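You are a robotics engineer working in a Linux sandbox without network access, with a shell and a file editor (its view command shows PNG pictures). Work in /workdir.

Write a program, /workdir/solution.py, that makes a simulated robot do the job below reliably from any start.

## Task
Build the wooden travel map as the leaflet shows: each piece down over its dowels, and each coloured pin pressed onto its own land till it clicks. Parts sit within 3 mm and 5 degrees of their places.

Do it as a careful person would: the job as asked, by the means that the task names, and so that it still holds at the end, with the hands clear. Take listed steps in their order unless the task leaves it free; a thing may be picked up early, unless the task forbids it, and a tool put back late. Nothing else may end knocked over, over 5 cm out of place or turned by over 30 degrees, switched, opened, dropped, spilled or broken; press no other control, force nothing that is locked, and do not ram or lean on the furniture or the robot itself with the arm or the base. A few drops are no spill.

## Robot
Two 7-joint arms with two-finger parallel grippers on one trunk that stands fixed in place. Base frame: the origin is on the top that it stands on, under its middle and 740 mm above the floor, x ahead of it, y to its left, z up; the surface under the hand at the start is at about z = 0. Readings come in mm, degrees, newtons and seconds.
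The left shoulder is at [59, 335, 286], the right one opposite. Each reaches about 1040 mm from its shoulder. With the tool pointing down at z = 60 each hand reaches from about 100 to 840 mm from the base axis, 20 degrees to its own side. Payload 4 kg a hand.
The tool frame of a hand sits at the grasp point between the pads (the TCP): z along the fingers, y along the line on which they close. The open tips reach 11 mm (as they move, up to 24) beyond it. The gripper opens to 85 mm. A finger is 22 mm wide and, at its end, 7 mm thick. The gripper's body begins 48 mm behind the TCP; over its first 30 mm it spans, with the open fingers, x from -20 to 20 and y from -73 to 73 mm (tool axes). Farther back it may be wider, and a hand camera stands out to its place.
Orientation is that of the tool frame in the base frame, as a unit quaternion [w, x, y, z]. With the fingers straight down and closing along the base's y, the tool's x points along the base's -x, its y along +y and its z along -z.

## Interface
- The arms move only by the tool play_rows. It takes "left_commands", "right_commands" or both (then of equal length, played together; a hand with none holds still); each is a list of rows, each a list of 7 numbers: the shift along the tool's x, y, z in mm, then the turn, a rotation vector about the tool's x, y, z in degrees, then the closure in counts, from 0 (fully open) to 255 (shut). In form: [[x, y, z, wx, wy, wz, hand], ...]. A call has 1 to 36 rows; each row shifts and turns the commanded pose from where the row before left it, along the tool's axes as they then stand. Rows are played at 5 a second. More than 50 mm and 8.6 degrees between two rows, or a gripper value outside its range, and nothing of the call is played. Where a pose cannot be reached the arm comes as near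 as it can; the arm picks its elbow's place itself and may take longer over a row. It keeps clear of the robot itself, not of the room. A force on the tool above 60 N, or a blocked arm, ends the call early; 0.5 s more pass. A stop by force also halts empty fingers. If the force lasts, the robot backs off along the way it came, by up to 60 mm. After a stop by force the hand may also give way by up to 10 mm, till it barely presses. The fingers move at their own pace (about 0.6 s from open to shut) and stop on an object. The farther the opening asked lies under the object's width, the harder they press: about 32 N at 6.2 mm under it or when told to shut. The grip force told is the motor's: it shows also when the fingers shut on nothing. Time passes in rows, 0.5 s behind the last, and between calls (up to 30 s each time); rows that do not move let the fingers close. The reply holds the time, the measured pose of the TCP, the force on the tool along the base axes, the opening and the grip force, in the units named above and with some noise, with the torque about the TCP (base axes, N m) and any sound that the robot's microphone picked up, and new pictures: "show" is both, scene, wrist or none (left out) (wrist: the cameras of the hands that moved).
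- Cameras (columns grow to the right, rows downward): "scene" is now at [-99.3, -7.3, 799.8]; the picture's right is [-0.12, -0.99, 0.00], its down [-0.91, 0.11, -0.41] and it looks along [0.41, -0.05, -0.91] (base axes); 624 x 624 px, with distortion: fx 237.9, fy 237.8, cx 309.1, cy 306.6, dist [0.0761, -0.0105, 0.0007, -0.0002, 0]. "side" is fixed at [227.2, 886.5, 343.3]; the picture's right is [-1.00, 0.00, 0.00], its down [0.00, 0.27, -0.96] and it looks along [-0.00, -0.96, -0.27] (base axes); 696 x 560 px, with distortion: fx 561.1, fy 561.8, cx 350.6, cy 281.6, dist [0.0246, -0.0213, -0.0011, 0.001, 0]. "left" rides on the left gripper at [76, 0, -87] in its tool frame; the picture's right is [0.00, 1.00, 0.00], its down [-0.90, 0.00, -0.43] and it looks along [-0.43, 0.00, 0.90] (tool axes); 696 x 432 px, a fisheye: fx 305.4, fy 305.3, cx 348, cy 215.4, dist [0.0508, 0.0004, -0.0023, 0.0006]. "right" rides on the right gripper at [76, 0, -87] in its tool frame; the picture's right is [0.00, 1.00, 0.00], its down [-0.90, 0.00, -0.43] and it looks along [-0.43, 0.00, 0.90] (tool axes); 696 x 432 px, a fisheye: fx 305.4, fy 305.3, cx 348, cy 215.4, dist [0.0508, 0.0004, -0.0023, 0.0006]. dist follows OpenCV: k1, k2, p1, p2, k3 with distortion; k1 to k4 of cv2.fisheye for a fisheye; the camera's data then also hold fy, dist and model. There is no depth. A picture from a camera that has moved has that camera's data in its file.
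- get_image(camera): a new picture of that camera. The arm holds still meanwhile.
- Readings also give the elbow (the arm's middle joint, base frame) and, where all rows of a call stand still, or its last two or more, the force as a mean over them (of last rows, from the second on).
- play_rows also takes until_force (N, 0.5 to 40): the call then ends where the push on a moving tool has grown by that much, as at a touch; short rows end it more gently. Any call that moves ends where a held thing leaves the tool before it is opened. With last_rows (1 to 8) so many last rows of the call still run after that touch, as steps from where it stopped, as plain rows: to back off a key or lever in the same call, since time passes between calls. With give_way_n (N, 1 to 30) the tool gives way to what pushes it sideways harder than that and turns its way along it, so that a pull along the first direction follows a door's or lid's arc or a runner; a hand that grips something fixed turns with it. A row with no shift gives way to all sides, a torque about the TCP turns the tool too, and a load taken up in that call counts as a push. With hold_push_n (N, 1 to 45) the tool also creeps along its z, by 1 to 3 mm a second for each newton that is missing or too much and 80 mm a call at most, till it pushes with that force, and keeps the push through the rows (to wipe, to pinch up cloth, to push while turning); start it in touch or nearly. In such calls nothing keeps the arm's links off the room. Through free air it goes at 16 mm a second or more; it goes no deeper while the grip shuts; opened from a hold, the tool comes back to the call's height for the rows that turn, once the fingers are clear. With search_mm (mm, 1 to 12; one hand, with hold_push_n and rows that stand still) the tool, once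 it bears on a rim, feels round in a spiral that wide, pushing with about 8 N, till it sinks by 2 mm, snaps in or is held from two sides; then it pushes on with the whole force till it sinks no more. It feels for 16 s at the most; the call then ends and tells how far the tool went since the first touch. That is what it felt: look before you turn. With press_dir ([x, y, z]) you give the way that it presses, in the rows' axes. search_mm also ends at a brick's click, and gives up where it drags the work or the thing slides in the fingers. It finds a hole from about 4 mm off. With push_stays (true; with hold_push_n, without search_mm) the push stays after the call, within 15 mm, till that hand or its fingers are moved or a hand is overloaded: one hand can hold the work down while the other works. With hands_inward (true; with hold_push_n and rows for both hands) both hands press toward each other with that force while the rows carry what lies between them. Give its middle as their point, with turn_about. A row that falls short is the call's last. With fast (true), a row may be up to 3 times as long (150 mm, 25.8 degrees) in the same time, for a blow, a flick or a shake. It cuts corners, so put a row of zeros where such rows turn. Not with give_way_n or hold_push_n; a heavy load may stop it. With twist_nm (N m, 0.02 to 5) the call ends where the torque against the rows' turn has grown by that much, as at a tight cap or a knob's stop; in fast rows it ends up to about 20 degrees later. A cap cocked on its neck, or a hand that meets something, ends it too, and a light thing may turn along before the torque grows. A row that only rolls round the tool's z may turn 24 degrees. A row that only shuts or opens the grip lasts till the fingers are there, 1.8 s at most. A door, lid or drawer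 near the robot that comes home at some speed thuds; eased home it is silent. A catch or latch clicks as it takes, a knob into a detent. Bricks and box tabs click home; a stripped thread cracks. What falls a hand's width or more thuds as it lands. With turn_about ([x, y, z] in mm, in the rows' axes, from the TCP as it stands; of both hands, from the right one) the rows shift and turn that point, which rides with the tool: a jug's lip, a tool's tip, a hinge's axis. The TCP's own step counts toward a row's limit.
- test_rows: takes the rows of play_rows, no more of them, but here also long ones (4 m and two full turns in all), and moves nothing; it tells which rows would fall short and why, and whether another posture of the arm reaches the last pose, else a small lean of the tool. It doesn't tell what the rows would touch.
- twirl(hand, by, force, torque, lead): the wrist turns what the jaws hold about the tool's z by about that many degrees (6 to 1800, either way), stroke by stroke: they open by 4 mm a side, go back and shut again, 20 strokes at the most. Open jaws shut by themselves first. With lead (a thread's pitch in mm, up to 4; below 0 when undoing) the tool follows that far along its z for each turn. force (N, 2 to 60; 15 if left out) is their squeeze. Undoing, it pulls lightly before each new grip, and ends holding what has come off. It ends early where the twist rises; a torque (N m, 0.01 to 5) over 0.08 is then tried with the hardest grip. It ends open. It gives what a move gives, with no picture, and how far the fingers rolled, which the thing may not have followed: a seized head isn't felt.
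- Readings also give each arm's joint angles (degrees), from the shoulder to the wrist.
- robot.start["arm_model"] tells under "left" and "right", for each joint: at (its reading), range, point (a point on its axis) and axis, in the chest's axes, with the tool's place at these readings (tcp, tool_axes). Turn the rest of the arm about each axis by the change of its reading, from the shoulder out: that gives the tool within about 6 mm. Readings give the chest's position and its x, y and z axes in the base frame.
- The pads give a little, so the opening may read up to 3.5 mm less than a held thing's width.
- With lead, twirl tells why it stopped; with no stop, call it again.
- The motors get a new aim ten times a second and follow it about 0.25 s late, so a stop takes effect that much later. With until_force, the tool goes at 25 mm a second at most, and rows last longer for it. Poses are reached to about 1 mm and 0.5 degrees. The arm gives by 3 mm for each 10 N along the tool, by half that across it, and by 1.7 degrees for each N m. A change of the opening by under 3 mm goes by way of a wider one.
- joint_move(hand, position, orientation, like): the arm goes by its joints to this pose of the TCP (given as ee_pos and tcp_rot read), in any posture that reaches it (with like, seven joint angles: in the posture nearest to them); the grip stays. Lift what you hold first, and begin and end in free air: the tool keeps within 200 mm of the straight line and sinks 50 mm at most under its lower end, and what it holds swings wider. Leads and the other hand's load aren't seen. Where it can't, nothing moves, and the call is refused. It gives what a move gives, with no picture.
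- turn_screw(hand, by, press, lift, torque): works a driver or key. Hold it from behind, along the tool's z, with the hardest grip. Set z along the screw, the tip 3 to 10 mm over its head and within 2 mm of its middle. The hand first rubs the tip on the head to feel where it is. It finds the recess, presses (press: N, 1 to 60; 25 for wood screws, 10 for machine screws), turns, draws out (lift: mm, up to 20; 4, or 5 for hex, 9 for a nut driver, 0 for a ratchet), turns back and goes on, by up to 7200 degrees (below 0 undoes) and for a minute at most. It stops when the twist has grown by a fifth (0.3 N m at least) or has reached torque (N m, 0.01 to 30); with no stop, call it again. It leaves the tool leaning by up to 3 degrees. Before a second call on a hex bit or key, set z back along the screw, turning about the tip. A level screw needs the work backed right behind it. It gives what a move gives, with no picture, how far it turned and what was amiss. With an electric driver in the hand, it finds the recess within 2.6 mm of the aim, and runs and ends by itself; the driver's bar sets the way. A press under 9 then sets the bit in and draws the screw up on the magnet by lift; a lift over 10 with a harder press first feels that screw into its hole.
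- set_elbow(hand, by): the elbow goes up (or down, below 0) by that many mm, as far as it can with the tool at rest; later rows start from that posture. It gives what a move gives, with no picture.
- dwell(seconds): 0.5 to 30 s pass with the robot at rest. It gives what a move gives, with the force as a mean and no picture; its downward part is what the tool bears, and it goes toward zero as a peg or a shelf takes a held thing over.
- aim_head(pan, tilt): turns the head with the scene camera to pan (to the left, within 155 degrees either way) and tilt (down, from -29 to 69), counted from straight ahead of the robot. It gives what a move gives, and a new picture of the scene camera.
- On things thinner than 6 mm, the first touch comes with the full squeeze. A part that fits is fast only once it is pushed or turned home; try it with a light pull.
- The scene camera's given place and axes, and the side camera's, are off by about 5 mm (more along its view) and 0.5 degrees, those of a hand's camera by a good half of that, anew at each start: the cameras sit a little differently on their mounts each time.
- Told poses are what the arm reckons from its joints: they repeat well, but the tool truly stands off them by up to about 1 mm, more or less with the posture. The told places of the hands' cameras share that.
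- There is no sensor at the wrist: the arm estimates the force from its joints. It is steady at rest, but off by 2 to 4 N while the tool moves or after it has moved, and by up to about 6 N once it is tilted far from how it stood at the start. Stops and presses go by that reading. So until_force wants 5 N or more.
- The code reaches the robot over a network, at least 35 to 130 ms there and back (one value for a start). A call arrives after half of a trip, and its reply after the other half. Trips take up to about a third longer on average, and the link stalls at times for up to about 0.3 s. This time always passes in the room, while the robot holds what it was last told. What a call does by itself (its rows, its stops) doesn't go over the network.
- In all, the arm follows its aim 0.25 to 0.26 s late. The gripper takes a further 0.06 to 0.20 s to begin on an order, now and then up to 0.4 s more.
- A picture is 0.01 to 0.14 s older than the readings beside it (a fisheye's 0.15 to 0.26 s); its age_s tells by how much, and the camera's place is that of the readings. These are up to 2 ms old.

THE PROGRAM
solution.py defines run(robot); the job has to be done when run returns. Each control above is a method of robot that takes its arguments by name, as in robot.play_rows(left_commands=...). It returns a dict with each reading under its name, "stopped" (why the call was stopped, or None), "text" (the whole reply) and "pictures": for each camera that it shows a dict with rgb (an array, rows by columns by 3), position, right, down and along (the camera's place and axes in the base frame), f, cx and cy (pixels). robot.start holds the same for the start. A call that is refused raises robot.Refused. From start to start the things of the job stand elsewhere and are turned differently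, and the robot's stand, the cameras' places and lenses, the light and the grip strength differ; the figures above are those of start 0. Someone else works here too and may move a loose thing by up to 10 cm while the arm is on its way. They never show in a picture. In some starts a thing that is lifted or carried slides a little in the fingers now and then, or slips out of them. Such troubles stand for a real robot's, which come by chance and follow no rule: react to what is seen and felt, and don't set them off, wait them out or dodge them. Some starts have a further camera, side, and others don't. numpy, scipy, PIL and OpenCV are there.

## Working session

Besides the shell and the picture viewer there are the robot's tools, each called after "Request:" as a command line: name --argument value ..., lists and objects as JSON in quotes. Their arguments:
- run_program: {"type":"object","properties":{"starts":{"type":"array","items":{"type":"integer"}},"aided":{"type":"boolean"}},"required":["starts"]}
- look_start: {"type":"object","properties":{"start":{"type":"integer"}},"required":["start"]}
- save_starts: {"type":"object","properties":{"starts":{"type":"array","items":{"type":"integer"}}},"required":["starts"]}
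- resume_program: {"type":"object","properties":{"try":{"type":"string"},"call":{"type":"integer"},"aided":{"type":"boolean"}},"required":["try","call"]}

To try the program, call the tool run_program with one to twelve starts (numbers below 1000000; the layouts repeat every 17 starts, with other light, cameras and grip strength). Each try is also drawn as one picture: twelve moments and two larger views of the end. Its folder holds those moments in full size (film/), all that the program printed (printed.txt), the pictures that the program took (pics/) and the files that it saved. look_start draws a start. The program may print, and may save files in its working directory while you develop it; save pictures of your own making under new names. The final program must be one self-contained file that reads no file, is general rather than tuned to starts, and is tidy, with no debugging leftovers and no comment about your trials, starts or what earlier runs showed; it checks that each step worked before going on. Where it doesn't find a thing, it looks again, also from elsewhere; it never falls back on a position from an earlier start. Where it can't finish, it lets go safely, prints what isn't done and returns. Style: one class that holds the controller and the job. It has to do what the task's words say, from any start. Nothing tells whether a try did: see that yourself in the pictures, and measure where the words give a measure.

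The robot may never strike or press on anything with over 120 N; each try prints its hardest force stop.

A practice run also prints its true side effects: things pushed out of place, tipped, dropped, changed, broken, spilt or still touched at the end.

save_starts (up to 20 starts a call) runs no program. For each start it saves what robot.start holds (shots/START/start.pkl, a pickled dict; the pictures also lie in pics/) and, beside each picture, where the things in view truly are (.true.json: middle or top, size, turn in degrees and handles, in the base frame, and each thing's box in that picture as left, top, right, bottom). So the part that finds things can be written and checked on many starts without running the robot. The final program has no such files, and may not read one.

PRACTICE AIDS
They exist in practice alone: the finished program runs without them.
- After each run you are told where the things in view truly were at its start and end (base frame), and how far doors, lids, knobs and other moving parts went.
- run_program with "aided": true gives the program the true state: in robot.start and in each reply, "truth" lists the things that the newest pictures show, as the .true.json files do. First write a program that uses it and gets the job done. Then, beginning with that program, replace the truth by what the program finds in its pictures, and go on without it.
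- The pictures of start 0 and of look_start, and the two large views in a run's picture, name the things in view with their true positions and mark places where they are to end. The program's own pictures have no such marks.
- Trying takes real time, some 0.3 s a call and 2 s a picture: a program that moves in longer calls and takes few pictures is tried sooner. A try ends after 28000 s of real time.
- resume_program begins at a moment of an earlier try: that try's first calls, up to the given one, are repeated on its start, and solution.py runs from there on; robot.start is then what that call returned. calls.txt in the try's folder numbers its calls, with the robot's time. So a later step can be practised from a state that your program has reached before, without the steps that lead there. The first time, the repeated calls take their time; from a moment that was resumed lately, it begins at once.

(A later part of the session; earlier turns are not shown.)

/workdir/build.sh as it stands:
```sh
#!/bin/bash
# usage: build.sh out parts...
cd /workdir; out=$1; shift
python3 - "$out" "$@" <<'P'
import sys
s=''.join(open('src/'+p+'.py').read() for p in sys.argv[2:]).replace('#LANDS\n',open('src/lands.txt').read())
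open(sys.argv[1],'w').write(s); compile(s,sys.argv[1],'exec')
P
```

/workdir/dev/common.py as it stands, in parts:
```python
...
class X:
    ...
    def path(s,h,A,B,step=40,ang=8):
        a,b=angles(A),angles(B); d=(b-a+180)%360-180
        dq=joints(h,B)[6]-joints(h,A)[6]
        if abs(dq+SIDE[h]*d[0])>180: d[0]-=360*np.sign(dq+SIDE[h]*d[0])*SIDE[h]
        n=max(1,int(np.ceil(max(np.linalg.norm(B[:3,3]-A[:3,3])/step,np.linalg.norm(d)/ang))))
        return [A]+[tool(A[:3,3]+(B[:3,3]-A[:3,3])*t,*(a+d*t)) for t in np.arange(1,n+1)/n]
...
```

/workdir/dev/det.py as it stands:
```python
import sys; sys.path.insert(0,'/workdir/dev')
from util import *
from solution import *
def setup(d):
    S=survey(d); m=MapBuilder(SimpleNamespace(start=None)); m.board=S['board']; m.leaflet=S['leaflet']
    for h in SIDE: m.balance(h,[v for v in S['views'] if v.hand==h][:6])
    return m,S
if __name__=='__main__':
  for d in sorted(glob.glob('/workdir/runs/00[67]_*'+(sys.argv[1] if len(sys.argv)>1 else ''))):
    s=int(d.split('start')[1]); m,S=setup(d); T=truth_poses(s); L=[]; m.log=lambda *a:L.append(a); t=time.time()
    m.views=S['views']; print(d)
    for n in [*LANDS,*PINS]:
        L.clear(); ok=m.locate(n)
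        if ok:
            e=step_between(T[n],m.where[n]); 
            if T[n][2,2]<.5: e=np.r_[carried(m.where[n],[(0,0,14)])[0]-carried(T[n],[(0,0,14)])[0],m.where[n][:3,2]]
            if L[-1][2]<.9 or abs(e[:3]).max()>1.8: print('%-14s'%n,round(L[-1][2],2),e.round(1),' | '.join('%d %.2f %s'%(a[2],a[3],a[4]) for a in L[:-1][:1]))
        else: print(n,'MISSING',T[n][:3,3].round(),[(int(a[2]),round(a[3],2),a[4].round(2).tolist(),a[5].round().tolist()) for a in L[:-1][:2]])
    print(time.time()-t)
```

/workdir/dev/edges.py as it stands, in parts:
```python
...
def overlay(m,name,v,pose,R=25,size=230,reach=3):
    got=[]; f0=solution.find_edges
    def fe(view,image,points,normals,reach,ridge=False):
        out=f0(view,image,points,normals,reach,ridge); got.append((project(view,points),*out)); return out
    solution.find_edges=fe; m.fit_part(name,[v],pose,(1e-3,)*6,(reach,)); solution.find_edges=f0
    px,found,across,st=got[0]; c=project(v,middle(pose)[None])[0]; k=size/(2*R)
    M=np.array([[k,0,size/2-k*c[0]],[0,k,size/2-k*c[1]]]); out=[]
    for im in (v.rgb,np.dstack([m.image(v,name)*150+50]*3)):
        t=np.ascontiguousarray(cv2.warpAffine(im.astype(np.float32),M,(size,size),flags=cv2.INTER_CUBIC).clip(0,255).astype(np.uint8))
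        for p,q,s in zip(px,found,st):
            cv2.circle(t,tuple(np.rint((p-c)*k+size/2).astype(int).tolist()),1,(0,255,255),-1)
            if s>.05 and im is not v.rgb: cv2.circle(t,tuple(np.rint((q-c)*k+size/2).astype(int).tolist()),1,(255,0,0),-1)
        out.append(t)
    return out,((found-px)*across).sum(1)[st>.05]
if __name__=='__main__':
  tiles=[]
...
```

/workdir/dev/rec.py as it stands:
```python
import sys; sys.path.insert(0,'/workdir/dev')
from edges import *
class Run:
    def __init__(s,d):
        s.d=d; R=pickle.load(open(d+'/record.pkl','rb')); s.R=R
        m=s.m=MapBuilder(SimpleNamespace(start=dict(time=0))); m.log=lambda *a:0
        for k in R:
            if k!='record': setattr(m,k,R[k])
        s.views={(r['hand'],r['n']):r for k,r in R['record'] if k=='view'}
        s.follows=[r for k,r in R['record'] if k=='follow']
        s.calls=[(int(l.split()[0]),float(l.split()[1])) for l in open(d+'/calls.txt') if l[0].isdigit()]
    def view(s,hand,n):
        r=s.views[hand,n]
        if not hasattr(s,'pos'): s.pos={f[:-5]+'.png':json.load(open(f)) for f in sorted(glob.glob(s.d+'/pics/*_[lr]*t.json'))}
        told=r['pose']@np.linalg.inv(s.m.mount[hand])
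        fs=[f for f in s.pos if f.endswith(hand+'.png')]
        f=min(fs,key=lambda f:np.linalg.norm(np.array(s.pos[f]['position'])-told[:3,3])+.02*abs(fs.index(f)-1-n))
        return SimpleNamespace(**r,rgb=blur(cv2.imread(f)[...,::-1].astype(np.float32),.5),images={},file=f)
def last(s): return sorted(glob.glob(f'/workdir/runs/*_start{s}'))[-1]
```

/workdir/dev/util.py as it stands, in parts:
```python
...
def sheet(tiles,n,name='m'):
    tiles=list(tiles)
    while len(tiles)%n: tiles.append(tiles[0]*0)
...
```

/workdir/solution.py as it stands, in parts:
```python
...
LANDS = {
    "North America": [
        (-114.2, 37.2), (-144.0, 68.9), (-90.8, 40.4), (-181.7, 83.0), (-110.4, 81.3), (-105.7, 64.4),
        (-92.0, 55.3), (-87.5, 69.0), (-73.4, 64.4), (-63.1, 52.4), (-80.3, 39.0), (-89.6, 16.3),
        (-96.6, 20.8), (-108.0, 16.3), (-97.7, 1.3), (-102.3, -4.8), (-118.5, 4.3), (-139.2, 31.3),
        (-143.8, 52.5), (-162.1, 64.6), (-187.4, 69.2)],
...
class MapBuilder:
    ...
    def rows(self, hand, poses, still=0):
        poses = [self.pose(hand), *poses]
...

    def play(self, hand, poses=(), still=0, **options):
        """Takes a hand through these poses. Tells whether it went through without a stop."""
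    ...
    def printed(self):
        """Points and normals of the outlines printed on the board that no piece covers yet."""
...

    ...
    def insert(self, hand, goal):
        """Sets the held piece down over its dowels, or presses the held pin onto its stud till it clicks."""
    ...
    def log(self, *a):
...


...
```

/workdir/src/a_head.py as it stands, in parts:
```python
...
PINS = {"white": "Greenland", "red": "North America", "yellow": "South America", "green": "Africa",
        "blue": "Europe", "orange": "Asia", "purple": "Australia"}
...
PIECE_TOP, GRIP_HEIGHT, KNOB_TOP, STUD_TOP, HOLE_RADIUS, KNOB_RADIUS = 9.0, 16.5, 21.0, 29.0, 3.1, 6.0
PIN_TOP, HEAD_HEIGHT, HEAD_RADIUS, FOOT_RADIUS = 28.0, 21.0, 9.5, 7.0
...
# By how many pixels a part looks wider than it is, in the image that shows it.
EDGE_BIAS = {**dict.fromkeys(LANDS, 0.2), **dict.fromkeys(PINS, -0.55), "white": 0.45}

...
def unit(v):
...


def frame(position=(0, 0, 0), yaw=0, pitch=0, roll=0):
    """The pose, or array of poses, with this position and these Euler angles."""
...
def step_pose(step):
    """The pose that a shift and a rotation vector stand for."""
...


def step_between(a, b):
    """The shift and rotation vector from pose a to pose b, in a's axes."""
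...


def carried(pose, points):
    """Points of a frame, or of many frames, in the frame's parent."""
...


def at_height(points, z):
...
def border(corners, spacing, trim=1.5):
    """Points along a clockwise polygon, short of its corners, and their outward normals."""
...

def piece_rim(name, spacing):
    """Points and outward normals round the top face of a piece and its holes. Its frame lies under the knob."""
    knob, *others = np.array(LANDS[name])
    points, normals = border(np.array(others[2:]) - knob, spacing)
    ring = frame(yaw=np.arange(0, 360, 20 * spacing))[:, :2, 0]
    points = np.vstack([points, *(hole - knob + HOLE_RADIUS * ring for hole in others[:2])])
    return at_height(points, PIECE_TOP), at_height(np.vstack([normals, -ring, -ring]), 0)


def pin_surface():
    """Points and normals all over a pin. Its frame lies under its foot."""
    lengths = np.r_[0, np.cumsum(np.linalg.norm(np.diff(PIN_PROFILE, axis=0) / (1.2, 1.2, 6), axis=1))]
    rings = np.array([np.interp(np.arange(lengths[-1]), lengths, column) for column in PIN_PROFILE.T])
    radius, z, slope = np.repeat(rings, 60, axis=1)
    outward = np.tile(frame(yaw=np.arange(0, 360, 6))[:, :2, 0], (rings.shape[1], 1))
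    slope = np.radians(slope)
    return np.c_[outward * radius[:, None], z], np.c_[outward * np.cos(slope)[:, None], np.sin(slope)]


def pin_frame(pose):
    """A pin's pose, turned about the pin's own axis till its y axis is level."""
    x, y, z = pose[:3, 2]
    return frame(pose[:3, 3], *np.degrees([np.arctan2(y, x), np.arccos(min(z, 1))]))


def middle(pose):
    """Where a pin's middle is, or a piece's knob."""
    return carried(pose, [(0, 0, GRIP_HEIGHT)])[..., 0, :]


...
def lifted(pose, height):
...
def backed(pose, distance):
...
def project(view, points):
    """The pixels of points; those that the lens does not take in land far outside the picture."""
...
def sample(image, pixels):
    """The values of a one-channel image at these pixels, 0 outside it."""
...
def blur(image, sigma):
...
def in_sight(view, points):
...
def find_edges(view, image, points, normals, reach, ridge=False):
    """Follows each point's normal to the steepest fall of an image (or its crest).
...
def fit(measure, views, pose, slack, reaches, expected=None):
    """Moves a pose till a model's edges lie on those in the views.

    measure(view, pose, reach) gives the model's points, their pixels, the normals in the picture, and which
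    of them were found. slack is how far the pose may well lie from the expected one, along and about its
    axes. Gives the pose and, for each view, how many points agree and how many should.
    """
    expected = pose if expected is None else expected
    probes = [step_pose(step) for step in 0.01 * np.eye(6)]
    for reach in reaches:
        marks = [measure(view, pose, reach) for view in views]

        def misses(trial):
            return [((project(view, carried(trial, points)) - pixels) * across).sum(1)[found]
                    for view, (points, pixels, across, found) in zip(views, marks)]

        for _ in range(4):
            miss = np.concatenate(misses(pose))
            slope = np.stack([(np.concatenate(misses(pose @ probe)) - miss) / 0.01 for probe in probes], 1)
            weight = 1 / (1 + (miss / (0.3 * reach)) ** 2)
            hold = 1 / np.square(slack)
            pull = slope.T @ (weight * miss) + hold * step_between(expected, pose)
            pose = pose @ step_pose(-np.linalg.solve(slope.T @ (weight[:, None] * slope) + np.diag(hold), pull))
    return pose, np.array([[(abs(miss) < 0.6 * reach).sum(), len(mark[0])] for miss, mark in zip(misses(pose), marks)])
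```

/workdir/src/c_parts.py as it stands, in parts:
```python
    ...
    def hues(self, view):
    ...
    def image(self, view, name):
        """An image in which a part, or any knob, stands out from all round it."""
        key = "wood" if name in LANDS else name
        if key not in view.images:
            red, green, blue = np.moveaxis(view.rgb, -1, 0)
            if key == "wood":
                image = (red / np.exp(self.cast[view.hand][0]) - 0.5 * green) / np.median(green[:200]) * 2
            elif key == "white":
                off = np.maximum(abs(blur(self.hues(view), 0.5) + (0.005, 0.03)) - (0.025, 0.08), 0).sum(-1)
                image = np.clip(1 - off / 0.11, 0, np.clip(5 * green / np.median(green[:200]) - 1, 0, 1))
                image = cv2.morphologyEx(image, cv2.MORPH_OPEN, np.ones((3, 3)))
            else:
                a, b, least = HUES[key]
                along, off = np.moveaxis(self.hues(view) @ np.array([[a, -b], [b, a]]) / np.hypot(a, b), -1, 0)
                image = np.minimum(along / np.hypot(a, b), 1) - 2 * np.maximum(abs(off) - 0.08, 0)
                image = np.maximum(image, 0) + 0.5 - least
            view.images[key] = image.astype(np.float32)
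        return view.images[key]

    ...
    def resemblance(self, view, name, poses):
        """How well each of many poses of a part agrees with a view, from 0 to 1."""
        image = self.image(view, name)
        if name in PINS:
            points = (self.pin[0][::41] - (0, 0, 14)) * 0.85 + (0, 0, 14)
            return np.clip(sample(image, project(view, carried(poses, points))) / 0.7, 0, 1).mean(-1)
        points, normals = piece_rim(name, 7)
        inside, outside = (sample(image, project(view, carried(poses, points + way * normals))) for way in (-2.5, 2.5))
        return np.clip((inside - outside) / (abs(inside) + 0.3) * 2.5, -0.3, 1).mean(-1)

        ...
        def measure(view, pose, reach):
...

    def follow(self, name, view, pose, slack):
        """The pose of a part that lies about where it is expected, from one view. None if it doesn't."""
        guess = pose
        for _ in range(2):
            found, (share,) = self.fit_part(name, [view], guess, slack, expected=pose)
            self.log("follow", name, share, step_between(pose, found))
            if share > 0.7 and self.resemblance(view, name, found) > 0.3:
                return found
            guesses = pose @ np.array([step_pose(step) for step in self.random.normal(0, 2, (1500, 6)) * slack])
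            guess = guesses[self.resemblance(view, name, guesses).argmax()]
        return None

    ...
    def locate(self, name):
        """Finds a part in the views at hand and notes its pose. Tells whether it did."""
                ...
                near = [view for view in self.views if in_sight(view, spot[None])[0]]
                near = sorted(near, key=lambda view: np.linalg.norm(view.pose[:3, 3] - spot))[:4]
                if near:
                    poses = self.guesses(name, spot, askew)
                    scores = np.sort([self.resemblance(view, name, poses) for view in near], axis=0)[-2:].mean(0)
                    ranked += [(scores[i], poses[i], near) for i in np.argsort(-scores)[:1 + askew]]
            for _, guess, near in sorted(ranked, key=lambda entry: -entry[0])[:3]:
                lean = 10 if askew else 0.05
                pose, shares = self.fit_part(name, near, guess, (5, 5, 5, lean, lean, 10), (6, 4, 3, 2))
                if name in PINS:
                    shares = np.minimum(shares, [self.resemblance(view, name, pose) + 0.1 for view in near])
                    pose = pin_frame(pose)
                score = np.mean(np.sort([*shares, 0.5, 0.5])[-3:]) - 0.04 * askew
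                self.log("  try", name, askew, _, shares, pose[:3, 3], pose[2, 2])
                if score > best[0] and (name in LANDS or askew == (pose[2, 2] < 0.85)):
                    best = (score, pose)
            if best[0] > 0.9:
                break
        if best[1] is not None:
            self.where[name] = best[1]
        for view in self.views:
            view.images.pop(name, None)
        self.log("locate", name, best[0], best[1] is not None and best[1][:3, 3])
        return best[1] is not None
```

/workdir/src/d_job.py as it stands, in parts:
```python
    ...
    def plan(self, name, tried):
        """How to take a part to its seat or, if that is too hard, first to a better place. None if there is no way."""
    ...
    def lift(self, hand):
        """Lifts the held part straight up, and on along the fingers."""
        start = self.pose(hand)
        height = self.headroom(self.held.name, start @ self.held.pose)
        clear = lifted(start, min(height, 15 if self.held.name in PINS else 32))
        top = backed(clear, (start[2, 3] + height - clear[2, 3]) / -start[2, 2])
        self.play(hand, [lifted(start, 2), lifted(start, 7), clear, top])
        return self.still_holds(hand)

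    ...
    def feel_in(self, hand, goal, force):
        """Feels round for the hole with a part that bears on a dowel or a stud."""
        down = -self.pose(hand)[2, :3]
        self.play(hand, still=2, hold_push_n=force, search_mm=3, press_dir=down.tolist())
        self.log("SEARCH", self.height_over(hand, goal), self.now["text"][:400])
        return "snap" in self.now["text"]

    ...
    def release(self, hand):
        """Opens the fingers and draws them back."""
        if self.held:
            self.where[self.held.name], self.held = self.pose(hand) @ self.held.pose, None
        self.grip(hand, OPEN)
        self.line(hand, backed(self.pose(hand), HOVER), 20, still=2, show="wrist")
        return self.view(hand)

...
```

View /workdir/tmp/m.png

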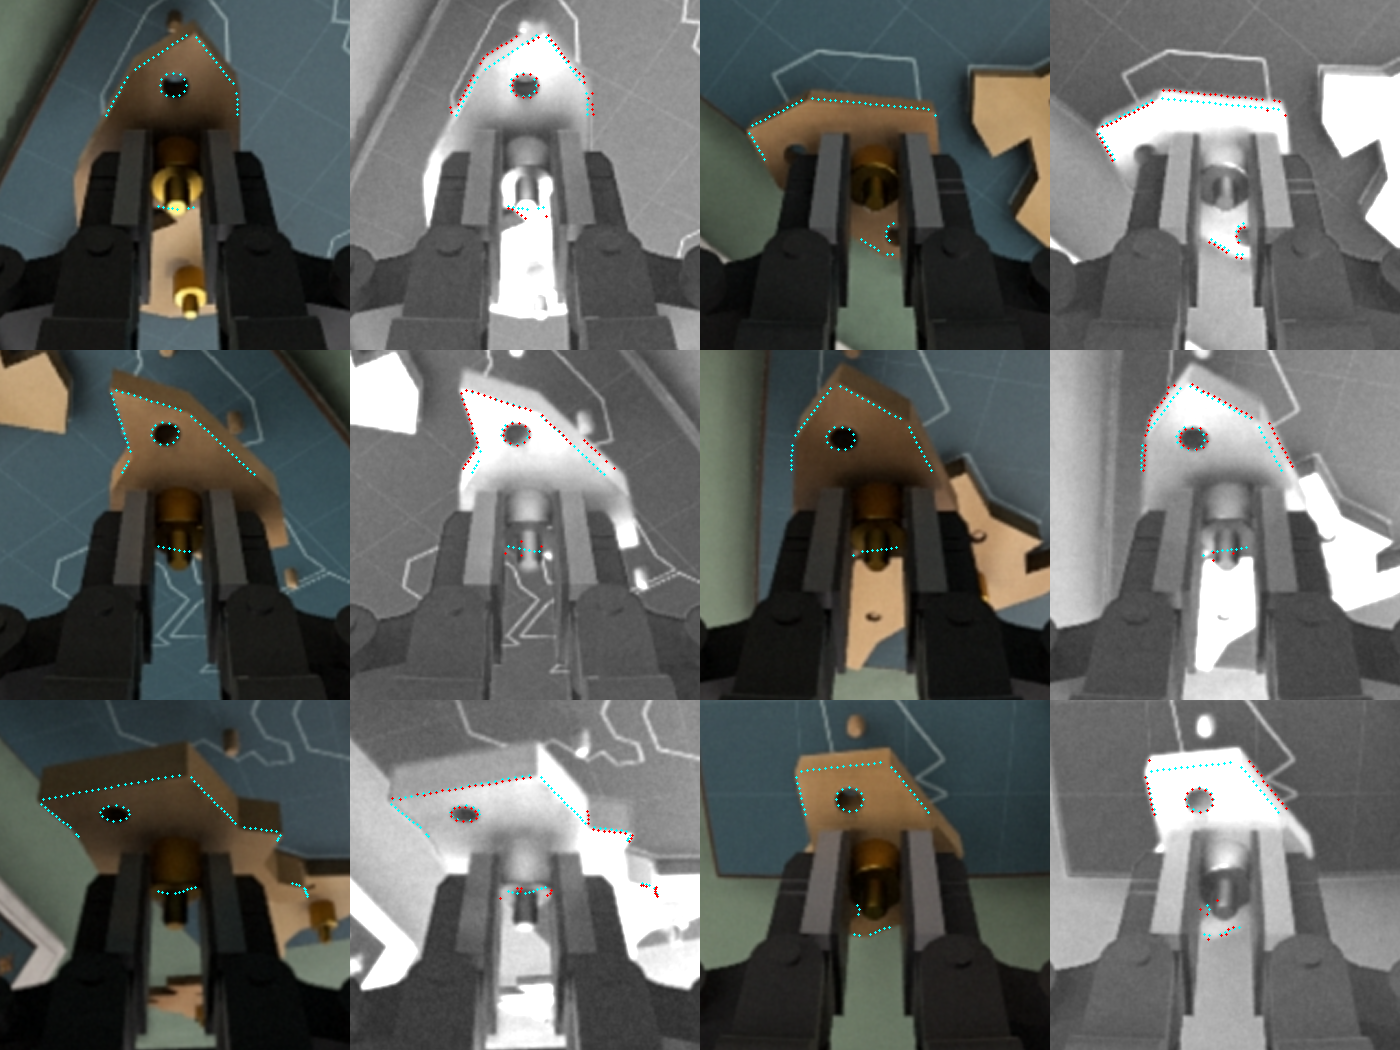

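```bash
cd /workdir && python3 - <<'E'
s=open('src/a_head.py').read()
a=s.index('def piece_rim'); b=s.index('def pin_surface')
s=s[:a]+'''def piece_rim(name, spacing, eye=(0, 0, 1e3)):
    """Points and normals round a piece as it shows from an eye, or from many. Its frame lies under the knob."""
    points, normals = (at_height(part, 0) for part in border(np.subtract(LANDS[name][3:], LANDS[name][0]), spacing))
    turned_away = ((np.asarray(eye)[..., None, :] - points) * normals).sum(-1, keepdims=True) < 0
    return points + turned_away * (0, 0, PIECE_TOP), normals


def hole_rims(name):
    ring = frame(yaw=np.arange(0, 360, 24))[:, :2, 0]
    points = np.vstack([np.subtract(hole, LANDS[name][0]) + HOLE_RADIUS * ring for hole in LANDS[name][1:3]])
    return at_height(points, PIECE_TOP), at_height(np.vstack([-ring, -ring]), 0)


def behind_ball(eye, points, height, radius):
    """Which points a ball on a part's axis hides."""
    toward, to_ball = unit(eye - points), (0, 0, height) - points
    return (np.linalg.norm(np.cross(to_ball, toward), axis=1) < radius) & ((to_ball * toward).sum(1) > radius / 2)


'''+s[b:]
open('src/a_head.py','w').write(s)
s=open('src/c_parts.py').read()
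s=s.replace('''                image = (red / np.exp(self.cast[view.hand][0]) - 0.5 * green) / np.median(green[:200]) * 2
''','''                image = np.clip(self.hues(view) @ (1, -0.3) / WOOD_K + WOOD_0, 0, 1)
            elif key == "light":
                image = red / (blur(red, 6) + 5)
''').replace("            red, green, blue = np.moveaxis(view.rgb, -1, 0)\n            if key","            red, green, _ = np.moveaxis(view.rgb, -1, 0)\n            if key")
a=s.index('        points, normals = piece_rim(name, 7)'); b=s.index('    def follow')
s=s[:a]+'''        points, normals = piece_rim(name, 6, carried(np.linalg.inv(poses), view.pose[None, :3, 3])[..., 0, :])
        inside, outside = (sample(image, project(view, carried(poses, points + way * normals))) for way in (-2.5, 2.5))
        return np.clip((inside - outside) / 0.7, -0.3, 1).mean(-1)

    def edges(self, view, name, pose, reach):
        """Looks for a part's edges in a view, as fit() needs them."""
        eye = carried(np.linalg.inv(pose), [view.pose[:3, 3]])[0]
        if name in PINS:
            points, normals = self.pin
            keep = abs((normals * unit(eye - points)).sum(1)) < 0.055
            keep &= ~behind_ball(eye, points, HEAD_HEIGHT, HEAD_RADIUS + 0.3)
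            groups = [(name, points[keep], normals[keep])]
        else:
            groups = [(name, *piece_rim(name, 1.5, eye)), ("light", *hole_rims(name))]
        marks = []
        for kind, points, normals in groups:
            seen = in_sight(view, carried(pose, points))
            if name in LANDS:
                seen &= ~behind_ball(eye, points, GRIP_HEIGHT, 9) & ~behind_ball(eye, points, STUD_TOP - 4, 7)
            pixels, across, strength = find_edges(view, self.image(view, kind), carried(pose, points[seen]),
                                                  normals[seen] @ pose[:3, :3].T, reach)
            marks.append((points[seen], pixels - across * EDGE_BIAS[kind], across, strength > 0.06))
        return [np.concatenate(column) for column in zip(*marks)]

    def fit_part(self, name, views, pose, slack, reaches=(6, 3, 2), expected=None):
        """A part's pose fitted to its edges, and the share of them that each view shows where they belong."""
        pose, counts = fit(lambda view, pose, reach: self.edges(view, name, pose, reach), views, pose, slack, reaches, expected)
        return pose, counts[:, 0] / np.maximum(counts[:, 1], 30)

'''+s[b:]
open('src/c_parts.py','w').write(s)
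s=open('src/a_head.py').read()
s=s.replace('"white": 0.45}','"white": 0.45, "light": 0.0}\nWOOD_K, WOOD_0 = 0.5, 0.2').replace('dict.fromkeys(LANDS, 0.2)','dict.fromkeys(LANDS, 0.0)')
open('src/a_head.py','w').write(s)
s=open('dev/edges.py').read()
s=s.replace("px,found,across,st=got[0];","px,found,across,st=[np.concatenate(c) for c in zip(*got)];")
open('dev/edges.py','w').write(s)
E
./build.sh solution.py a_head b_motion c_parts d_job t_dev; cat > dev/inhand.py <<'E'
import sys; sys.path.insert(0,'/workdir/dev')
from rec import *
import solution
def collect(starts):
    out=[]
    for s in starts:
        r=Run(last(s))
        for f in r.follows:
            if f['name'] in LANDS: out.append((r,f,r.view(f['hand'],f['n'])))
    return out
if __name__=='__main__':
  tiles=[]; rows={}; 
  for r,f,v in collect(sys.argv[1:]):
    pose,sh=r.m.fit_part(f['name'],[v],f['pose'],f['slack']); e=step_between(f['pose'],pose)
    kind='held' if f['held'] else 'hover' if f['slack'][0]==3 else 'seated'
    tight,_=r.m.fit_part(f['name'],[v],f['pose'],(2,2,.1,.05,.05,3))
    pts,px,ac,ok=r.m.edges(v,f['name'],tight,2); res=((px-project(v,carried(tight,pts)))*ac).sum(1)
    hole=np.isin(pts[:,0],hole_rims(f['name'])[0][:,0]); low=pts[:,2]<1
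    rows.setdefault(kind,[]).append(np.r_[sh,e,[np.median(res[ok&g]) if (ok&g).sum()>4 else np.nan for g in (~hole&~low,low,hole)]])
    if kind=='held' and (sh<.75 or abs(e[3:5]).max()>2.5) and len(tiles)<12: tiles+=overlay(r.m,f['name'],v,pose,R=95,size=350,reach=3)[0]; print(r.d[-7:],f['name'],f['time'],sh,e)
  for k,a in rows.items(): a=np.array(a); print(k,len(a),'min',a[:,0].min().round(2),'mean',np.nanmean(a,0),'\n    sd',np.nanstd(a,0))
  if tiles: sheet(tiles,4)
E
python3 dev/inhand.py 17 20 22
```

```text
start22 Europe 316.6 [0.85] [-0.66 -0.95  0.19 -3.42 -0.16  2.71]
hover 42 min 0.84 mean [ 0.94  0.05 -0.01  1.13  0.   -0.   -0.05  0.41  0.2   0.36] 
    sd [0.05 0.52 0.64 0.97 0.   0.   0.22 0.3  0.32 0.14]
held 41 min 0.79 mean [ 0.95 -0.23 -0.08  0.22 -0.04  0.36  0.11  0.19  0.02  0.2 ] 
    sd [0.05 0.43 0.55 0.38 0.9  0.65 0.58 0.34 0.1  0.24]
seated 23 min 0.77 mean [ 0.94  0.09  0.27  1.01  0.1  -0.04 -0.05  0.44  0.24 -0.02] 
    sd [0.06 0.62 0.49 0.66 0.21 0.23 0.45 0.25 0.31 0.17]
```

View /workdir/tmp/m.png

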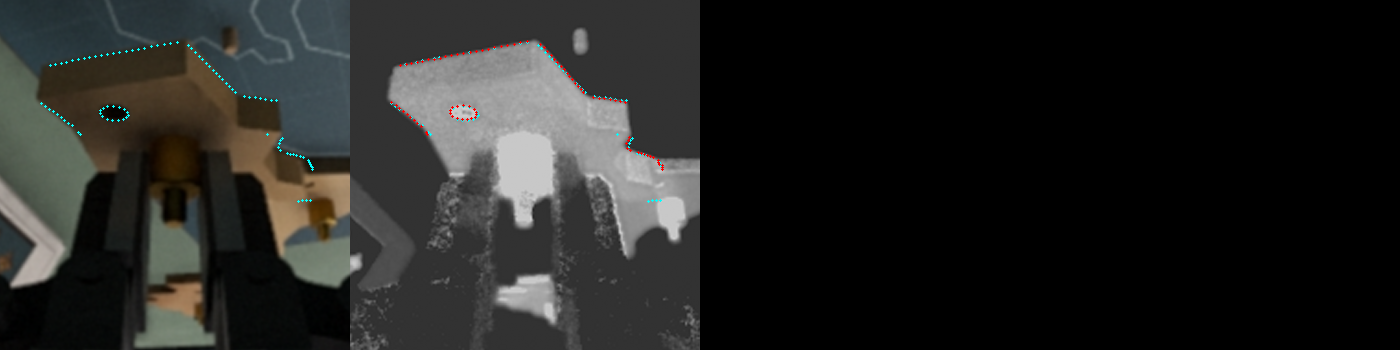

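```bash
cd /workdir && python3 - <<'E'
s=open('src/a_head.py').read()
s=s.replace('dict.fromkeys(LANDS, 0.0)','dict.fromkeys(LANDS, 0.25)').replace('"light": 0.0}\nWOOD_K, WOOD_0 = 0.5, 0.2','"light": 0.25}')
a=s.index('    expected = pose if expected is None')
s=s[:a]+'''    expected, swell = pose if expected is None else expected, 0.0
    probes = [step_pose(step) for step in 0.01 * np.eye(6)]
    hold = 1 / np.square([*slack, 0.15])
    for reach in reaches:
        marks = [measure(view, pose, reach) for view in views]

        def misses(trial):
            return [((project(view, carried(trial, points)) - pixels) * across).sum(1)[found] + swell
                    for view, (points, pixels, across, found) in zip(views, marks)]

        for _ in range(4):
            miss = np.concatenate(misses(pose))
            slope = np.stack([(np.concatenate(misses(pose @ probe)) - miss) / 0.01 for probe in probes] + [0 * miss + 1], 1)
            weight = 1 / (1 + (miss / (0.3 * reach)) ** 2)
            pull = slope.T @ (weight * miss) + hold * np.r_[step_between(expected, pose), swell]
            step = -np.linalg.solve(slope.T @ (weight[:, None] * slope) + np.diag(hold), pull)
            pose, swell = pose @ step_pose(step), swell + step[6]
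    return pose, np.array([[(abs(miss) < 0.6 * reach).sum(), len(mark[0])] for miss, mark in zip(misses(pose), marks)])
'''
s=s.replace('''axes. Gives the pose and,''','''axes; blur may swell the model a little. Gives the pose and,''')
open('src/a_head.py','w').write(s)
s=open('src/c_parts.py').read()
s=s.replace('self.hues(view) @ (1, -0.3) / WOOD_K + WOOD_0','self.hues(view) @ (2, -0.6) + 0.2')
open('src/c_parts.py','w').write(s)
s=open('src/d_job.py').read()
s=s.replace('''        self.play(hand, [lifted(start, 2), lifted(start, 7), clear, top])''','''        self.play(hand, [lifted(start, 2), lifted(start, 7), clear, (clear + top) / 2, top])''')
s=s.replace('self.now["text"][:400])','[l for l in self.now["text"].split("\\n") if not l.startswith(("left", "right", "chest", "head", "time"))])')
open('src/d_job.py','w').write(s)
E
./build.sh solution.py a_head b_motion c_parts d_job t_dev; python3 dev/inhand.py 17 20 22;  python3 dev/det.py | cut -c1-140; grep -A12 SEARCH runs/008_start20/log.txt | cut -c1-200 | grep -vE "^(left|right)"
```

```text
start22 Europe 316.6 [0.86] [-0.93 -0.85  0.17 -3.48  0.05  2.58]
hover 42 min 0.82 mean [ 0.96  0.   -0.01  0.27  0.   -0.   -0.05  0.22 -0.01  0.1 ] 
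    sd [0.05 0.57 0.65 0.64 0.   0.   0.22 0.28 0.34 0.13]
held 41 min 0.79 mean [ 0.95 -0.21 -0.12  0.08 -0.26  0.28  0.07 -0.04 -0.07 -0.07] 
    sd [0.05 0.51 0.58 0.34 0.87 0.69 0.57 0.34 0.13 0.23]
seated 23 min 0.84 mean [ 0.95  0.08  0.23  0.4   0.09 -0.07 -0.04  0.22  0.04 -0.27] 
    sd [0.04 0.63 0.5  0.48 0.24 0.2  0.44 0.26 0.37 0.18]
/workdir/runs/006_start12
compass rose   0.8 [-0.9 -0.1  0.5 -0.   0.  -0.2] 0 0.81 [0.99 0.91]
white          0.79 [ -0.    0.4  -1.4   0.    0.  -46.1] 0 1.00 [0.68 0.9  0.61 0.79]
orange         0.96 [ -0.5  -0.4  -2.3  -0.    0.  103.4] 0 0.80 [0.94 0.93 0.97 0.97]
purple         0.78 [-0.1  0.8 -0.5 -0.   0.  50.5] 0 0.81 [0.91 0.93]
6.853827238082886
/workdir/runs/007_start23
Greenland      0.99 [ 0.1 -0.3  1.8 -0.  -0.  -0. ] 0 0.96 [0.96 1.   1.   0.9 ]
Australia      0.91 [ 0.2 -0.6  2.1  0.  -0.   1.2] 0 0.69 [0.86 0.96 0.9  0.89]
red            0.89 [  0.8   0.2  -0.4   0.    0.  -32.9] 0 0.73 [0.89 0.81 0.89 0.88]
6.307816505432129
/workdir/runs/007_start26
North America  0.9 [-0.2 -0.3  0.9  1.8 -0.4  0.5] 0 0.68 [0.86 0.9  0.91 0.85]
Asia           0.83 [ 1.2 -0.2  0.2 -0.   0.  -0.2] 0 0.69 [0.98 0.81 0.69 0.54]
7.843726873397827
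/workdir/runs/007_start27
white          0.79 [ 0.   0.7  0.7  1.  -0.1  0.3] 0 1.00 [0.34 0.07 0.41 0.4 ]
yellow         0.84 [ 1.3  0.5 -0.1 -1.  -0.   0.2] 0 0.93 [0.63 0.62 0.83 0.53]
6.536376953125
/workdir/runs/007_start28
South America  0.97 [ 1.1 -2.   0.5 -0.  -0.  -0.5] 0 0.95 [0.98 1.   0.73 0.92]
compass rose   0.81 [-0.8  1.1 -0.8 -0.  -0.  -0.3] 0 0.61 [0.74 0.88 0.76 0.78]
white          0.85 [  0.5   0.5  -0.6  -0.    0.  126.1] 0 0.97 [0.94 0.27 0.8  0.81]
red            0.87 [-0.3  1.  -0.9 -0.   0.  74.9] 0 0.87 [0.82 0.99 0.73 0.82]
green          0.8 [ -0.9   0.5  -0.3   0.    0.  -70.9] 0 0.97 [0.97 0.66 0.71 0.72]
blue           0.81 [-1.6  1.  -2.9 -0.   0.  55.1] 0 0.85 [0.72 0.98 0.73 0.71]
purple         0.99 [ 0.2 -0.2 -1.9 -0.   0.  45.5] 0 0.93 [1.   0.8  0.96 1.  ]
8.979007244110107
  324 SEARCH 0.48 time: 324.2
  328 follow Australia 1.0 [-0.59  0.25  0.47  0.05 -0.07 -0.96]
```

```bash
cd /workdir && python3 - <<'E'
s=open('src/a_head.py').read()
a=s.index('def pin_frame'); b=s.index('def middle')
s=s[:a]+'''def settled(name, pose):
    """A part's pose, level if it nearly is. A pin's is turned about its own axis till its y axis is level."""
    (x, y, z), yaw = pose[:3, 2], np.arctan2(pose[1, 0], pose[0, 0])
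    if z > 0.995:
        return backed(frame(middle(pose), np.degrees(yaw)), GRIP_HEIGHT)
    return frame(pose[:3, 3], *np.degrees([np.arctan2(y, x), np.arccos(z)])) if name in PINS else pose


'''+s[b:]
open('src/a_head.py','w').write(s)
s=open('src/c_parts.py').read()
s=s.replace('''                    pose = pin_frame(pose)
''','').replace('self.where[name] = best[1]','self.where[name] = settled(name, best[1])').replace('(6, 4, 3, 2))','(6, 4, 3, 3))')
open('src/c_parts.py','w').write(s)
s=open('src/d_job.py').read()
s=s.replace('self.where[self.held.name], self.held = self.pose(hand) @ self.held.pose, None','self.where[self.held.name], self.held = settled(self.held.name, self.pose(hand) @ self.held.pose), None')
open('src/d_job.py','w').write(s)
E
./build.sh solution.py a_head b_motion c_parts d_job t_dev; python3 dev/det.py | cut -c1-100 | grep -v workdir | grep -v "^[0-9]"
cat > dev/sum.sh <<'E'
#!/bin/bash
# short digest of the last run of each start
for s in "$@"; do d=$(ls -d /workdir/runs/*_start$s | tail -1); echo "== $d: $(tail -1 $d/printed.txt | cut -c1-100)"
grep -E "RESULT.*(False|None)|LOST|SEARCH|TOUCH|NOT ARR|TEST|PRESS|REFUSED|BOARD|plan.* False|locate.*False" $d/log.txt | cut -c1-${W:-150} | head -${N:-14}; done
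E
chmod +x dev/sum.sh
```

```text
compass rose   0.82 [-0.8 -0.1  0.6  0.   0.  -0.2] 0 0.81 [1.   0.97]
white          0.87 [ 0.   0.4 -1.3  0.   0.  -0.3] 0 1.00 [0.77 0.98 0.76 0.86]
orange         0.96 [-0.4 -0.4 -2.3  0.   0.  -1.1] 0 0.80 [0.94 0.92 0.97 0.97]
purple         0.8 [-0.1  0.8 -0.6  0.   0.  -0.5] 0 0.81 [0.98 0.93]
Greenland      1.0 [ 0.1 -0.3  1.8  0.   0.  -0.1] 0 0.96 [1.   1.   1.   0.93]
Australia      0.95 [ 0.2 -0.6  2.1  0.   0.   1.1] 0 0.69 [0.89 0.96 0.98 0.9 ]
red            0.89 [ 0.8  0.2 -0.3  0.   0.  -0.4] 0 0.73 [0.89 0.81 0.89 0.89]
white          0.83 [ 0.3  0.5  1.3  0.9 -0.1  0.3] 0 1.00 [0.4  0.07 0.45 0.5 ]
South America  0.99 [ 1.2 -1.9  0.4  0.   0.  -0.5] 0 0.95 [1.   1.   0.93 0.98]
red            0.88 [-0.3  1.1 -0.8  0.   0.  -1. ] 0 0.87 [0.82 0.99 0.82 0.82]
green          0.86 [-0.9  0.5 -0.5  0.   0.  -1.9] 0 0.97 [0.99 0.82 0.74 0.77]
blue           0.95 [-1.3  1.1 -2.6  0.   0.  -5.3] 0 0.85 [0.81 0.98 1.   0.87]
purple         1.0 [ 0.2 -0.1 -1.8  0.   0.  -0.8] 0 0.93 [1.   0.98 1.   1.  ]
```

Request:
run_program --starts '[21,23,27]'

```text
start 21: the program ran to its end; ended at 575 s after 351 calls; force stops 0; side effects: none; picture: runs/009_start21/film.png
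truly, at the start (base frame, mm): map board middle [405.0, 99.0, 12.0], turned -92.0 degrees; north america piece middle [348.0, -218.0, 15.0], turned -178.0 degrees; south america piece middle [189.0, -351.0, 15.0], turned -52.0 degrees; greenland piece middle [502.0, -179.0, 15.0], turned 124.0 degrees; europe piece middle [280.0, 362.0, 15.0], turned -162.0 degrees; africa piece middle [265.0, 478.0, 15.0], turned 46.0 degrees; asia piece middle [440.0, 472.0, 15.0], turned -72.0 degrees; australia piece middle [547.0, -339.0, 15.0], turned 128.0 degrees; compass rose middle [226.0, -202.0, 11.0], turned -153.0 degrees; red map pin middle [140.0, 125.0, 14.0], turned 11.0 degrees; yellow map pin middle [113.0, -29.0, 14.0], turned -22.0 degrees; white map pin middle [138.0, 45.0, 14.0], turned 12.0 degrees; blue map pin middle [214.0, -111.0, 14.0], turned 19.0 degrees; green map pin middle [123.0, 87.0, 14.0], turned -24.0 degrees; orange map pin middle [62.0, -112.0, 14.0], turned 124.0 degrees; purple map pin middle [129.0, -97.0, 14.0], turned 118.0 degrees
truly, at the end (base frame, mm): map board middle [405.0, 99.0, 12.0], turned -92.0 degrees; north america piece middle [449.0, 222.0, 30.0], turned -91.0 degrees; south america piece middle [351.0, 166.0, 30.0], turned -93.0 degrees; greenland piece middle [490.0, 143.0, 30.0], turned -92.0 degrees; europe piece middle [461.0, 71.0, 30.0], turned -92.0 degrees; africa piece middle [381.0, 79.0, 30.0], turned -91.0 degrees; asia piece middle [441.0, -16.0, 30.0], turned -92.0 degrees; australia piece middle [339.0, -54.0, 30.0], turned -93.0 degrees; compass rose middle [358.0, 246.0, 26.0], turned -93.0 degrees; red map pin middle [253.0, 163.0, 9.0], turned 171.0 degrees; yellow map pin middle [113.0,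 -29.0, 14.0], turned -22.0 degrees; white map pin middle [490.0, 141.0, 50.0], turned 10.0 degrees; blue map pin middle [214.0, -111.0, 14.0], turned 19.0 degrees; green map pin middle [123.0, 87.0, 14.0], turned -24.0 degrees; orange map pin middle [62.0, -112.0, 14.0], turned 124.0 degrees; purple map pin middle [129.0, -97.0, 14.0], turned 118.0 degrees
Not done: red, yellow, green, blue, orange, purple

start 23: the program ran to its end; ended at 513 s after 319 calls; force stops 0; side effects: none; picture: runs/009_start23/film.png
truly, at the start (base frame, mm): map board middle [390.0, 60.0, 12.0], turned -82.0 degrees; north america piece middle [32.0, -148.0, 15.0], turned -32.0 degrees; south america piece middle [244.0, -243.0, 15.0], turned -143.0 degrees; greenland piece middle [479.0, -388.0, 15.0], turned -152.0 degrees; europe piece middle [117.0, 235.0, 15.0], turned -80.0 degrees; africa piece middle [221.0, 456.0, 15.0], turned -1.0 degrees; asia piece middle [453.0, 363.0, 15.0], turned -19.0 degrees; australia piece middle [237.0, -373.0, 15.0], turned -95.0 degrees; compass rose middle [612.0, -204.0, 11.0], turned -77.0 degrees; red map pin middle [14.0, 239.0, 14.0], turned 28.0 degrees; yellow map pin middle [144.0, 64.0, 14.0], turned 74.0 degrees; white map pin middle [145.0, -32.0, 14.0], turned 115.0 degrees; blue map pin middle [192.0, 294.0, 14.0], turned -8.0 degrees; green map pin middle [78.0, 101.0, 14.0], turned 136.0 degrees; orange map pin middle [302.0, 322.0, 14.0], turned -154.0 degrees; purple map pin middle [144.0, 9.0, 14.0], turned 111.0 degrees
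truly, at the end (base frame, mm): map board middle [390.0, 60.0, 12.0], turned -82.0 degrees; north america piece middle [412.0, 189.0, 30.0], turned -82.0 degrees; south america piece middle [325.0, 116.0, 30.0], turned -83.0 degrees; greenland piece middle [467.0, 118.0, 30.0], turned -83.0 degrees; europe piece middle [450.0, 41.0, 30.0], turned -83.0 degrees; africa piece middle [369.0, 36.0, 30.0], turned -82.0 degrees; asia piece middle [444.0, -48.0, 30.0], turned -82.0 degrees; australia piece middle [350.0, -101.0, 30.0], turned -82.0 degrees; compass rose middle [318.0, 196.0, 26.0], turned -83.0 degrees; red map pin middle [14.0, 239.0, 14.0], turned 28.0 degrees; yellow map pin middle [144.0, 64.0, 14.0], turned 74.0 degrees; white map pin middle [467.0, 116.0, 50.0], turned 110.0 degrees; blue map pin middle [192.0, 294.0, 14.0], turned -8.0 degrees; green map pin middle [78.0, 101.0, 14.0], turned 136.0 degrees; orange map pin middle [302.0, 322.0, 14.0], turned -154.0 degrees; purple map pin middle [144.0, 9.0, 14.0], turned 111.0 degrees
Not done: white, red, yellow, green, blue, orange, purple

start 27: the program ran to its end; ended at 609 s after 340 calls; force stops 0; side effects: none; picture: runs/009_start27/film.png
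truly, at the start (base frame, mm): map board middle [425.0, 0.0, 12.0], turned -90.0 degrees; north america piece middle [189.0, -283.0, 15.0], turned 2.0 degrees; south america piece middle [456.0, -496.0, 15.0], turned 50.0 degrees; greenland piece middle [325.0, -357.0, 15.0], turned -75.0 degrees; europe piece middle [136.0, 62.0, 15.0], turned 66.0 degrees; africa piece middle [177.0, 423.0, 15.0], turned -180.0 degrees; asia piece middle [473.0, 407.0, 15.0], turned 65.0 degrees; australia piece middle [375.0, -272.0, 15.0], turned -105.0 degrees; compass rose middle [496.0, -328.0, 11.0], turned -175.0 degrees; red map pin middle [255.0, -146.0, 20.0], turned 86.0 degrees; yellow map pin middle [218.0, 91.0, 9.0], turned 96.0 degrees; white map pin middle [282.0, 150.0, 9.0], turned 76.0 degrees; blue map pin middle [298.0, 245.0, 14.0], turned -139.0 degrees; green map pin middle [343.0, 289.0, 14.0], turned 33.0 degrees; orange map pin middle [147.0, -93.0, 14.0], turned -54.0 degrees; purple map pin middle [242.0, -194.0, 14.0], turned 13.0 degrees
truly, at the end (base frame, mm): map board middle [425.0, 0.0, 12.0], turned -90.0 degrees; north america piece middle [463.0, 125.0, 30.0], turned -90.0 degrees; south america piece middle [368.0, 65.0, 30.0], turned -90.0 degrees; greenland piece middle [509.0, 47.0, 30.0], turned -90.0 degrees; europe piece middle [483.0, -26.0, 30.0], turned -90.0 degrees; africa piece middle [400.0, -20.0, 30.0], turned -90.0 degrees; asia piece middle [465.0, -114.0, 30.0], turned -90.0 degrees; australia piece middle [364.0, -155.0, 30.0], turned -91.0 degrees; compass rose middle [373.0, 146.0, 26.0], turned -90.0 degrees; red map pin middle [255.0, -146.0, 20.0], turned 86.0 degrees; yellow map pin middle [218.0, 91.0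, 9.0], turned 96.0 degrees; white map pin middle [284.0, 137.0, 9.0], turned 88.0 degrees; blue map pin middle [298.0, 245.0, 14.0], turned -139.0 degrees; green map pin middle [343.0, 289.0, 14.0], turned 33.0 degrees; orange map pin middle [147.0, -93.0, 14.0], turned -54.0 degrees; purple map pin middle [242.0, -194.0, 14.0], turned 13.0 degrees
Not done: white, red, yellow, green, blue, orange, purple
```

```bash
cd /workdir && for s in 21 23; do echo == $s; sed -n '/plan white/,$p' runs/009_start$s/log.txt | grep -vE "  try|align" | cut -c1-135 | head -34; done
```

```text
== 21
  365 plan white right 0.02 True [ 138.08   44.64   32.68 -121.27    0.      0.  ] [ 490.5   141.06   70.36 -122.4    -0.03    0.01]
  373 follow white 0.62 [ 0.68  0.6   1.14 -0.    0.   -0.  ]
  373 follow white 0.62 [ 0.53  0.49  0.99 -0.    0.   -0.  ]
  373 RESULT white False 373.3
  382 locate white 0.89 [138.41  45.    -1.33]
  382 plan white right 0.02 True [138.42  45.    32.27 -31.38   0.     0.  ] [490.5  141.06  70.36 -32.4   -0.01  -0.03]
  385 follow white 0.7 [-0.18 -0.13  1.45  0.    0.   -0.  ]
  389 grip white 18.5 [-0.02  0.22 -0.11  0.06  0.22 -0.08]
  395 follow white 0.45 [ 0.52  0.56  0.57 -0.55  0.12 -0.  ]
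  395 follow white 0.46 [ 0.49  0.6   0.6   0.04  0.32 -0.  ]
  395 RESULT white False 395.0
  403 lower white 0.11 True False [ 0.8 -0.3  2.4] [0.6 0.6]
  413 locate white 0.9 [138.4   45.55   0.47]
  413 plan white right 0.12 True [ 138.4    45.55   34.07 -199.85    0.      0.  ] [ 490.5   141.06   70.36 -202.4     0.01    0.03]
  419 follow white 0.69 [ 1.06 -0.3   0.83 -0.   -0.    0.  ]
  419 follow white 0.69 [ 1.06 -0.3   0.84 -0.   -0.    0.  ]
  419 RESULT white False 418.9
  424 locate white 0.86 [138.99  45.71   0.06]
  424 plan white left 0.23 True [139.48  44.85  33.68 119.8  -10.     0.  ] [491.1  140.06  69.51 117.7   -9.9    0.  ]
  435 follow white 0.96 [-0.17 -0.45 -0.11  0.   -0.01 -0.  ]
  439 grip white 18.7 [ 0.11 -0.15  0.01  0.05  0.33  0.22]
  445 follow white 0.84 [ 0.15  0.57 -0.76  1.86  1.32  0.  ]
  445 follow Greenland 0.99 [0.49 0.03 0.23 0.02 0.03 0.17]
  445 seat white [ 0.   -0.5   0.23] [ -0.03  -1.99 -35.74  -2.01  -1.    -0.02]
  450 lower white -1.14 False True [-2.1  0.  12.4] [ 0.7 -0.7]
  454 follow white 0.8 [ 0.28 -0.32 -0.2  -0.18  0.37 -0.  ]
  454 RESULT white True 454.2
  454 plan red right 0.08 True [ 139.64  125.77   32.67 -149.34    0.      0.  ] [ 447.03  212.05   70.32 -152.4    -0.02    0.03]
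  464 follow red 0.95 [-0.3 -0.2  0.1  0.  -0.   0. ]
  469 grip red 18.7 [ 0.4   0.39  0.53 -0.11 -0.03  0.19]
  474 LOST red stopped in row 9 (right hand): the held thing left the tool; the commanded pose is now the measured one [359.2 184.7 105
  474 NOT ARRIVED red stopped in row 9 (right hand): the held thing left the tool; the commanded pose is now the measured one
  474 RESULT red False 474.0
  480 locate red 0.65 False
== 23
  360 plan white left 0.08 True [145.77 -32.09  33.11 132.34   0.     0.  ] [467.14 115.2   69.56 127.58   0.11   0.03]
  370 follow white 0.86 [ 0.21  0.05  0.07 -0.   -0.   -0.  ]
  375 grip white 18.9 [-0.25 -0.18 -0.18  0.36 -0.03 -0.13]
  381 follow white 0.75 [-0.19 -0.01 -0.39 -0.59 -0.25 -0.  ]
  381 follow Greenland 0.99 [ 0.22 -0.92  0.6   0.02  0.03 -0.35]
  381 seat white [-0.89 -0.35  0.6 ] [ -1.86  -1.1  -35.93   0.24   0.4   -0.  ]
  388 lower white -1.56 False True [-2.6  2.5 12.9] [ 0.5 -0.2]
  392 follow white 0.66 [ 0.7  -0.15 -0.02 -0.22  0.12 -0.  ]
  392 follow white 0.63 [ 0.64 -0.16 -0.04 -0.21  0.17 -0.  ]
  392 RESULT white False 392.1
  397 locate white 1.0 [467.3  114.95  37.56]
  397 plan white left 0.02 True [467.3  114.95  71.16  31.83   0.     0.  ] [467.14 115.2   69.56  27.58   0.01  -0.11]
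  401 follow white 0.68 [-0.87 -0.27 -0.74  0.   -0.   -0.  ]
  401 follow white 0.69 [-0.85 -0.26 -0.75  0.   -0.   -0.  ]
  401 RESULT white False 401.3
  408 locate white 0.85 [467.29 115.36  35.73]
  408 plan white right 0.01 True [ 467.29  115.36   69.33 -234.24    0.      0.  ] [ 466.93  115.52   69.8  -232.52    0.17    0.09]
  417 follow white 0.71 [-1.52  0.66 -0.35  0.    0.   -0.  ]
  422 grip white 18.9 [-0.44 -0.46  0.42 -0.25 -0.   -0.37]
  427 follow white 0.6 [-0.92 -0.3  -0.78 -0.24  2.71  0.  ]
  427 follow white 0.6 [ 0.03  1.71 -0.81  5.1   0.07 -0.01]
  427 RESULT white False 426.7
  432 lower white 35.28 True False [-0.1 -0.9 -1.8] [ 0.  -0.1]
  441 locate white 1.0 [466.79 115.23  36.76]
  441 plan white right 0.0 True [ 466.79  115.23   70.36 -152.86    0.      0.  ] [ 466.93  115.52   69.8  -152.52   -0.06    0.18]
  445 follow white 0.64 [ 0.8  -0.03 -0.38 -0.    0.   -0.  ]
  445 follow white 0.64 [ 0.75 -0.04 -0.43 -0.    0.   -0.  ]
  445 RESULT white False 444.6
  451 locate white 0.89 [467.38 114.78  35.78]
  451 plan white right 0.02 True [467.38 114.78  69.38 -86.76   0.     0.  ] [466.93 115.52  69.8  -82.52  -0.19   0.01]
  454 follow white 0.64 [ 0.02  0.24 -0.63 -0.01 -0.   -0.  ]
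  454 follow white 0.65 [ 0.02  0.19 -0.66 -0.01 -0.   -0.  ]
  454 RESULT white False 454.4
  461 locate white 0.72 [467.39 115.27  36.98]
```

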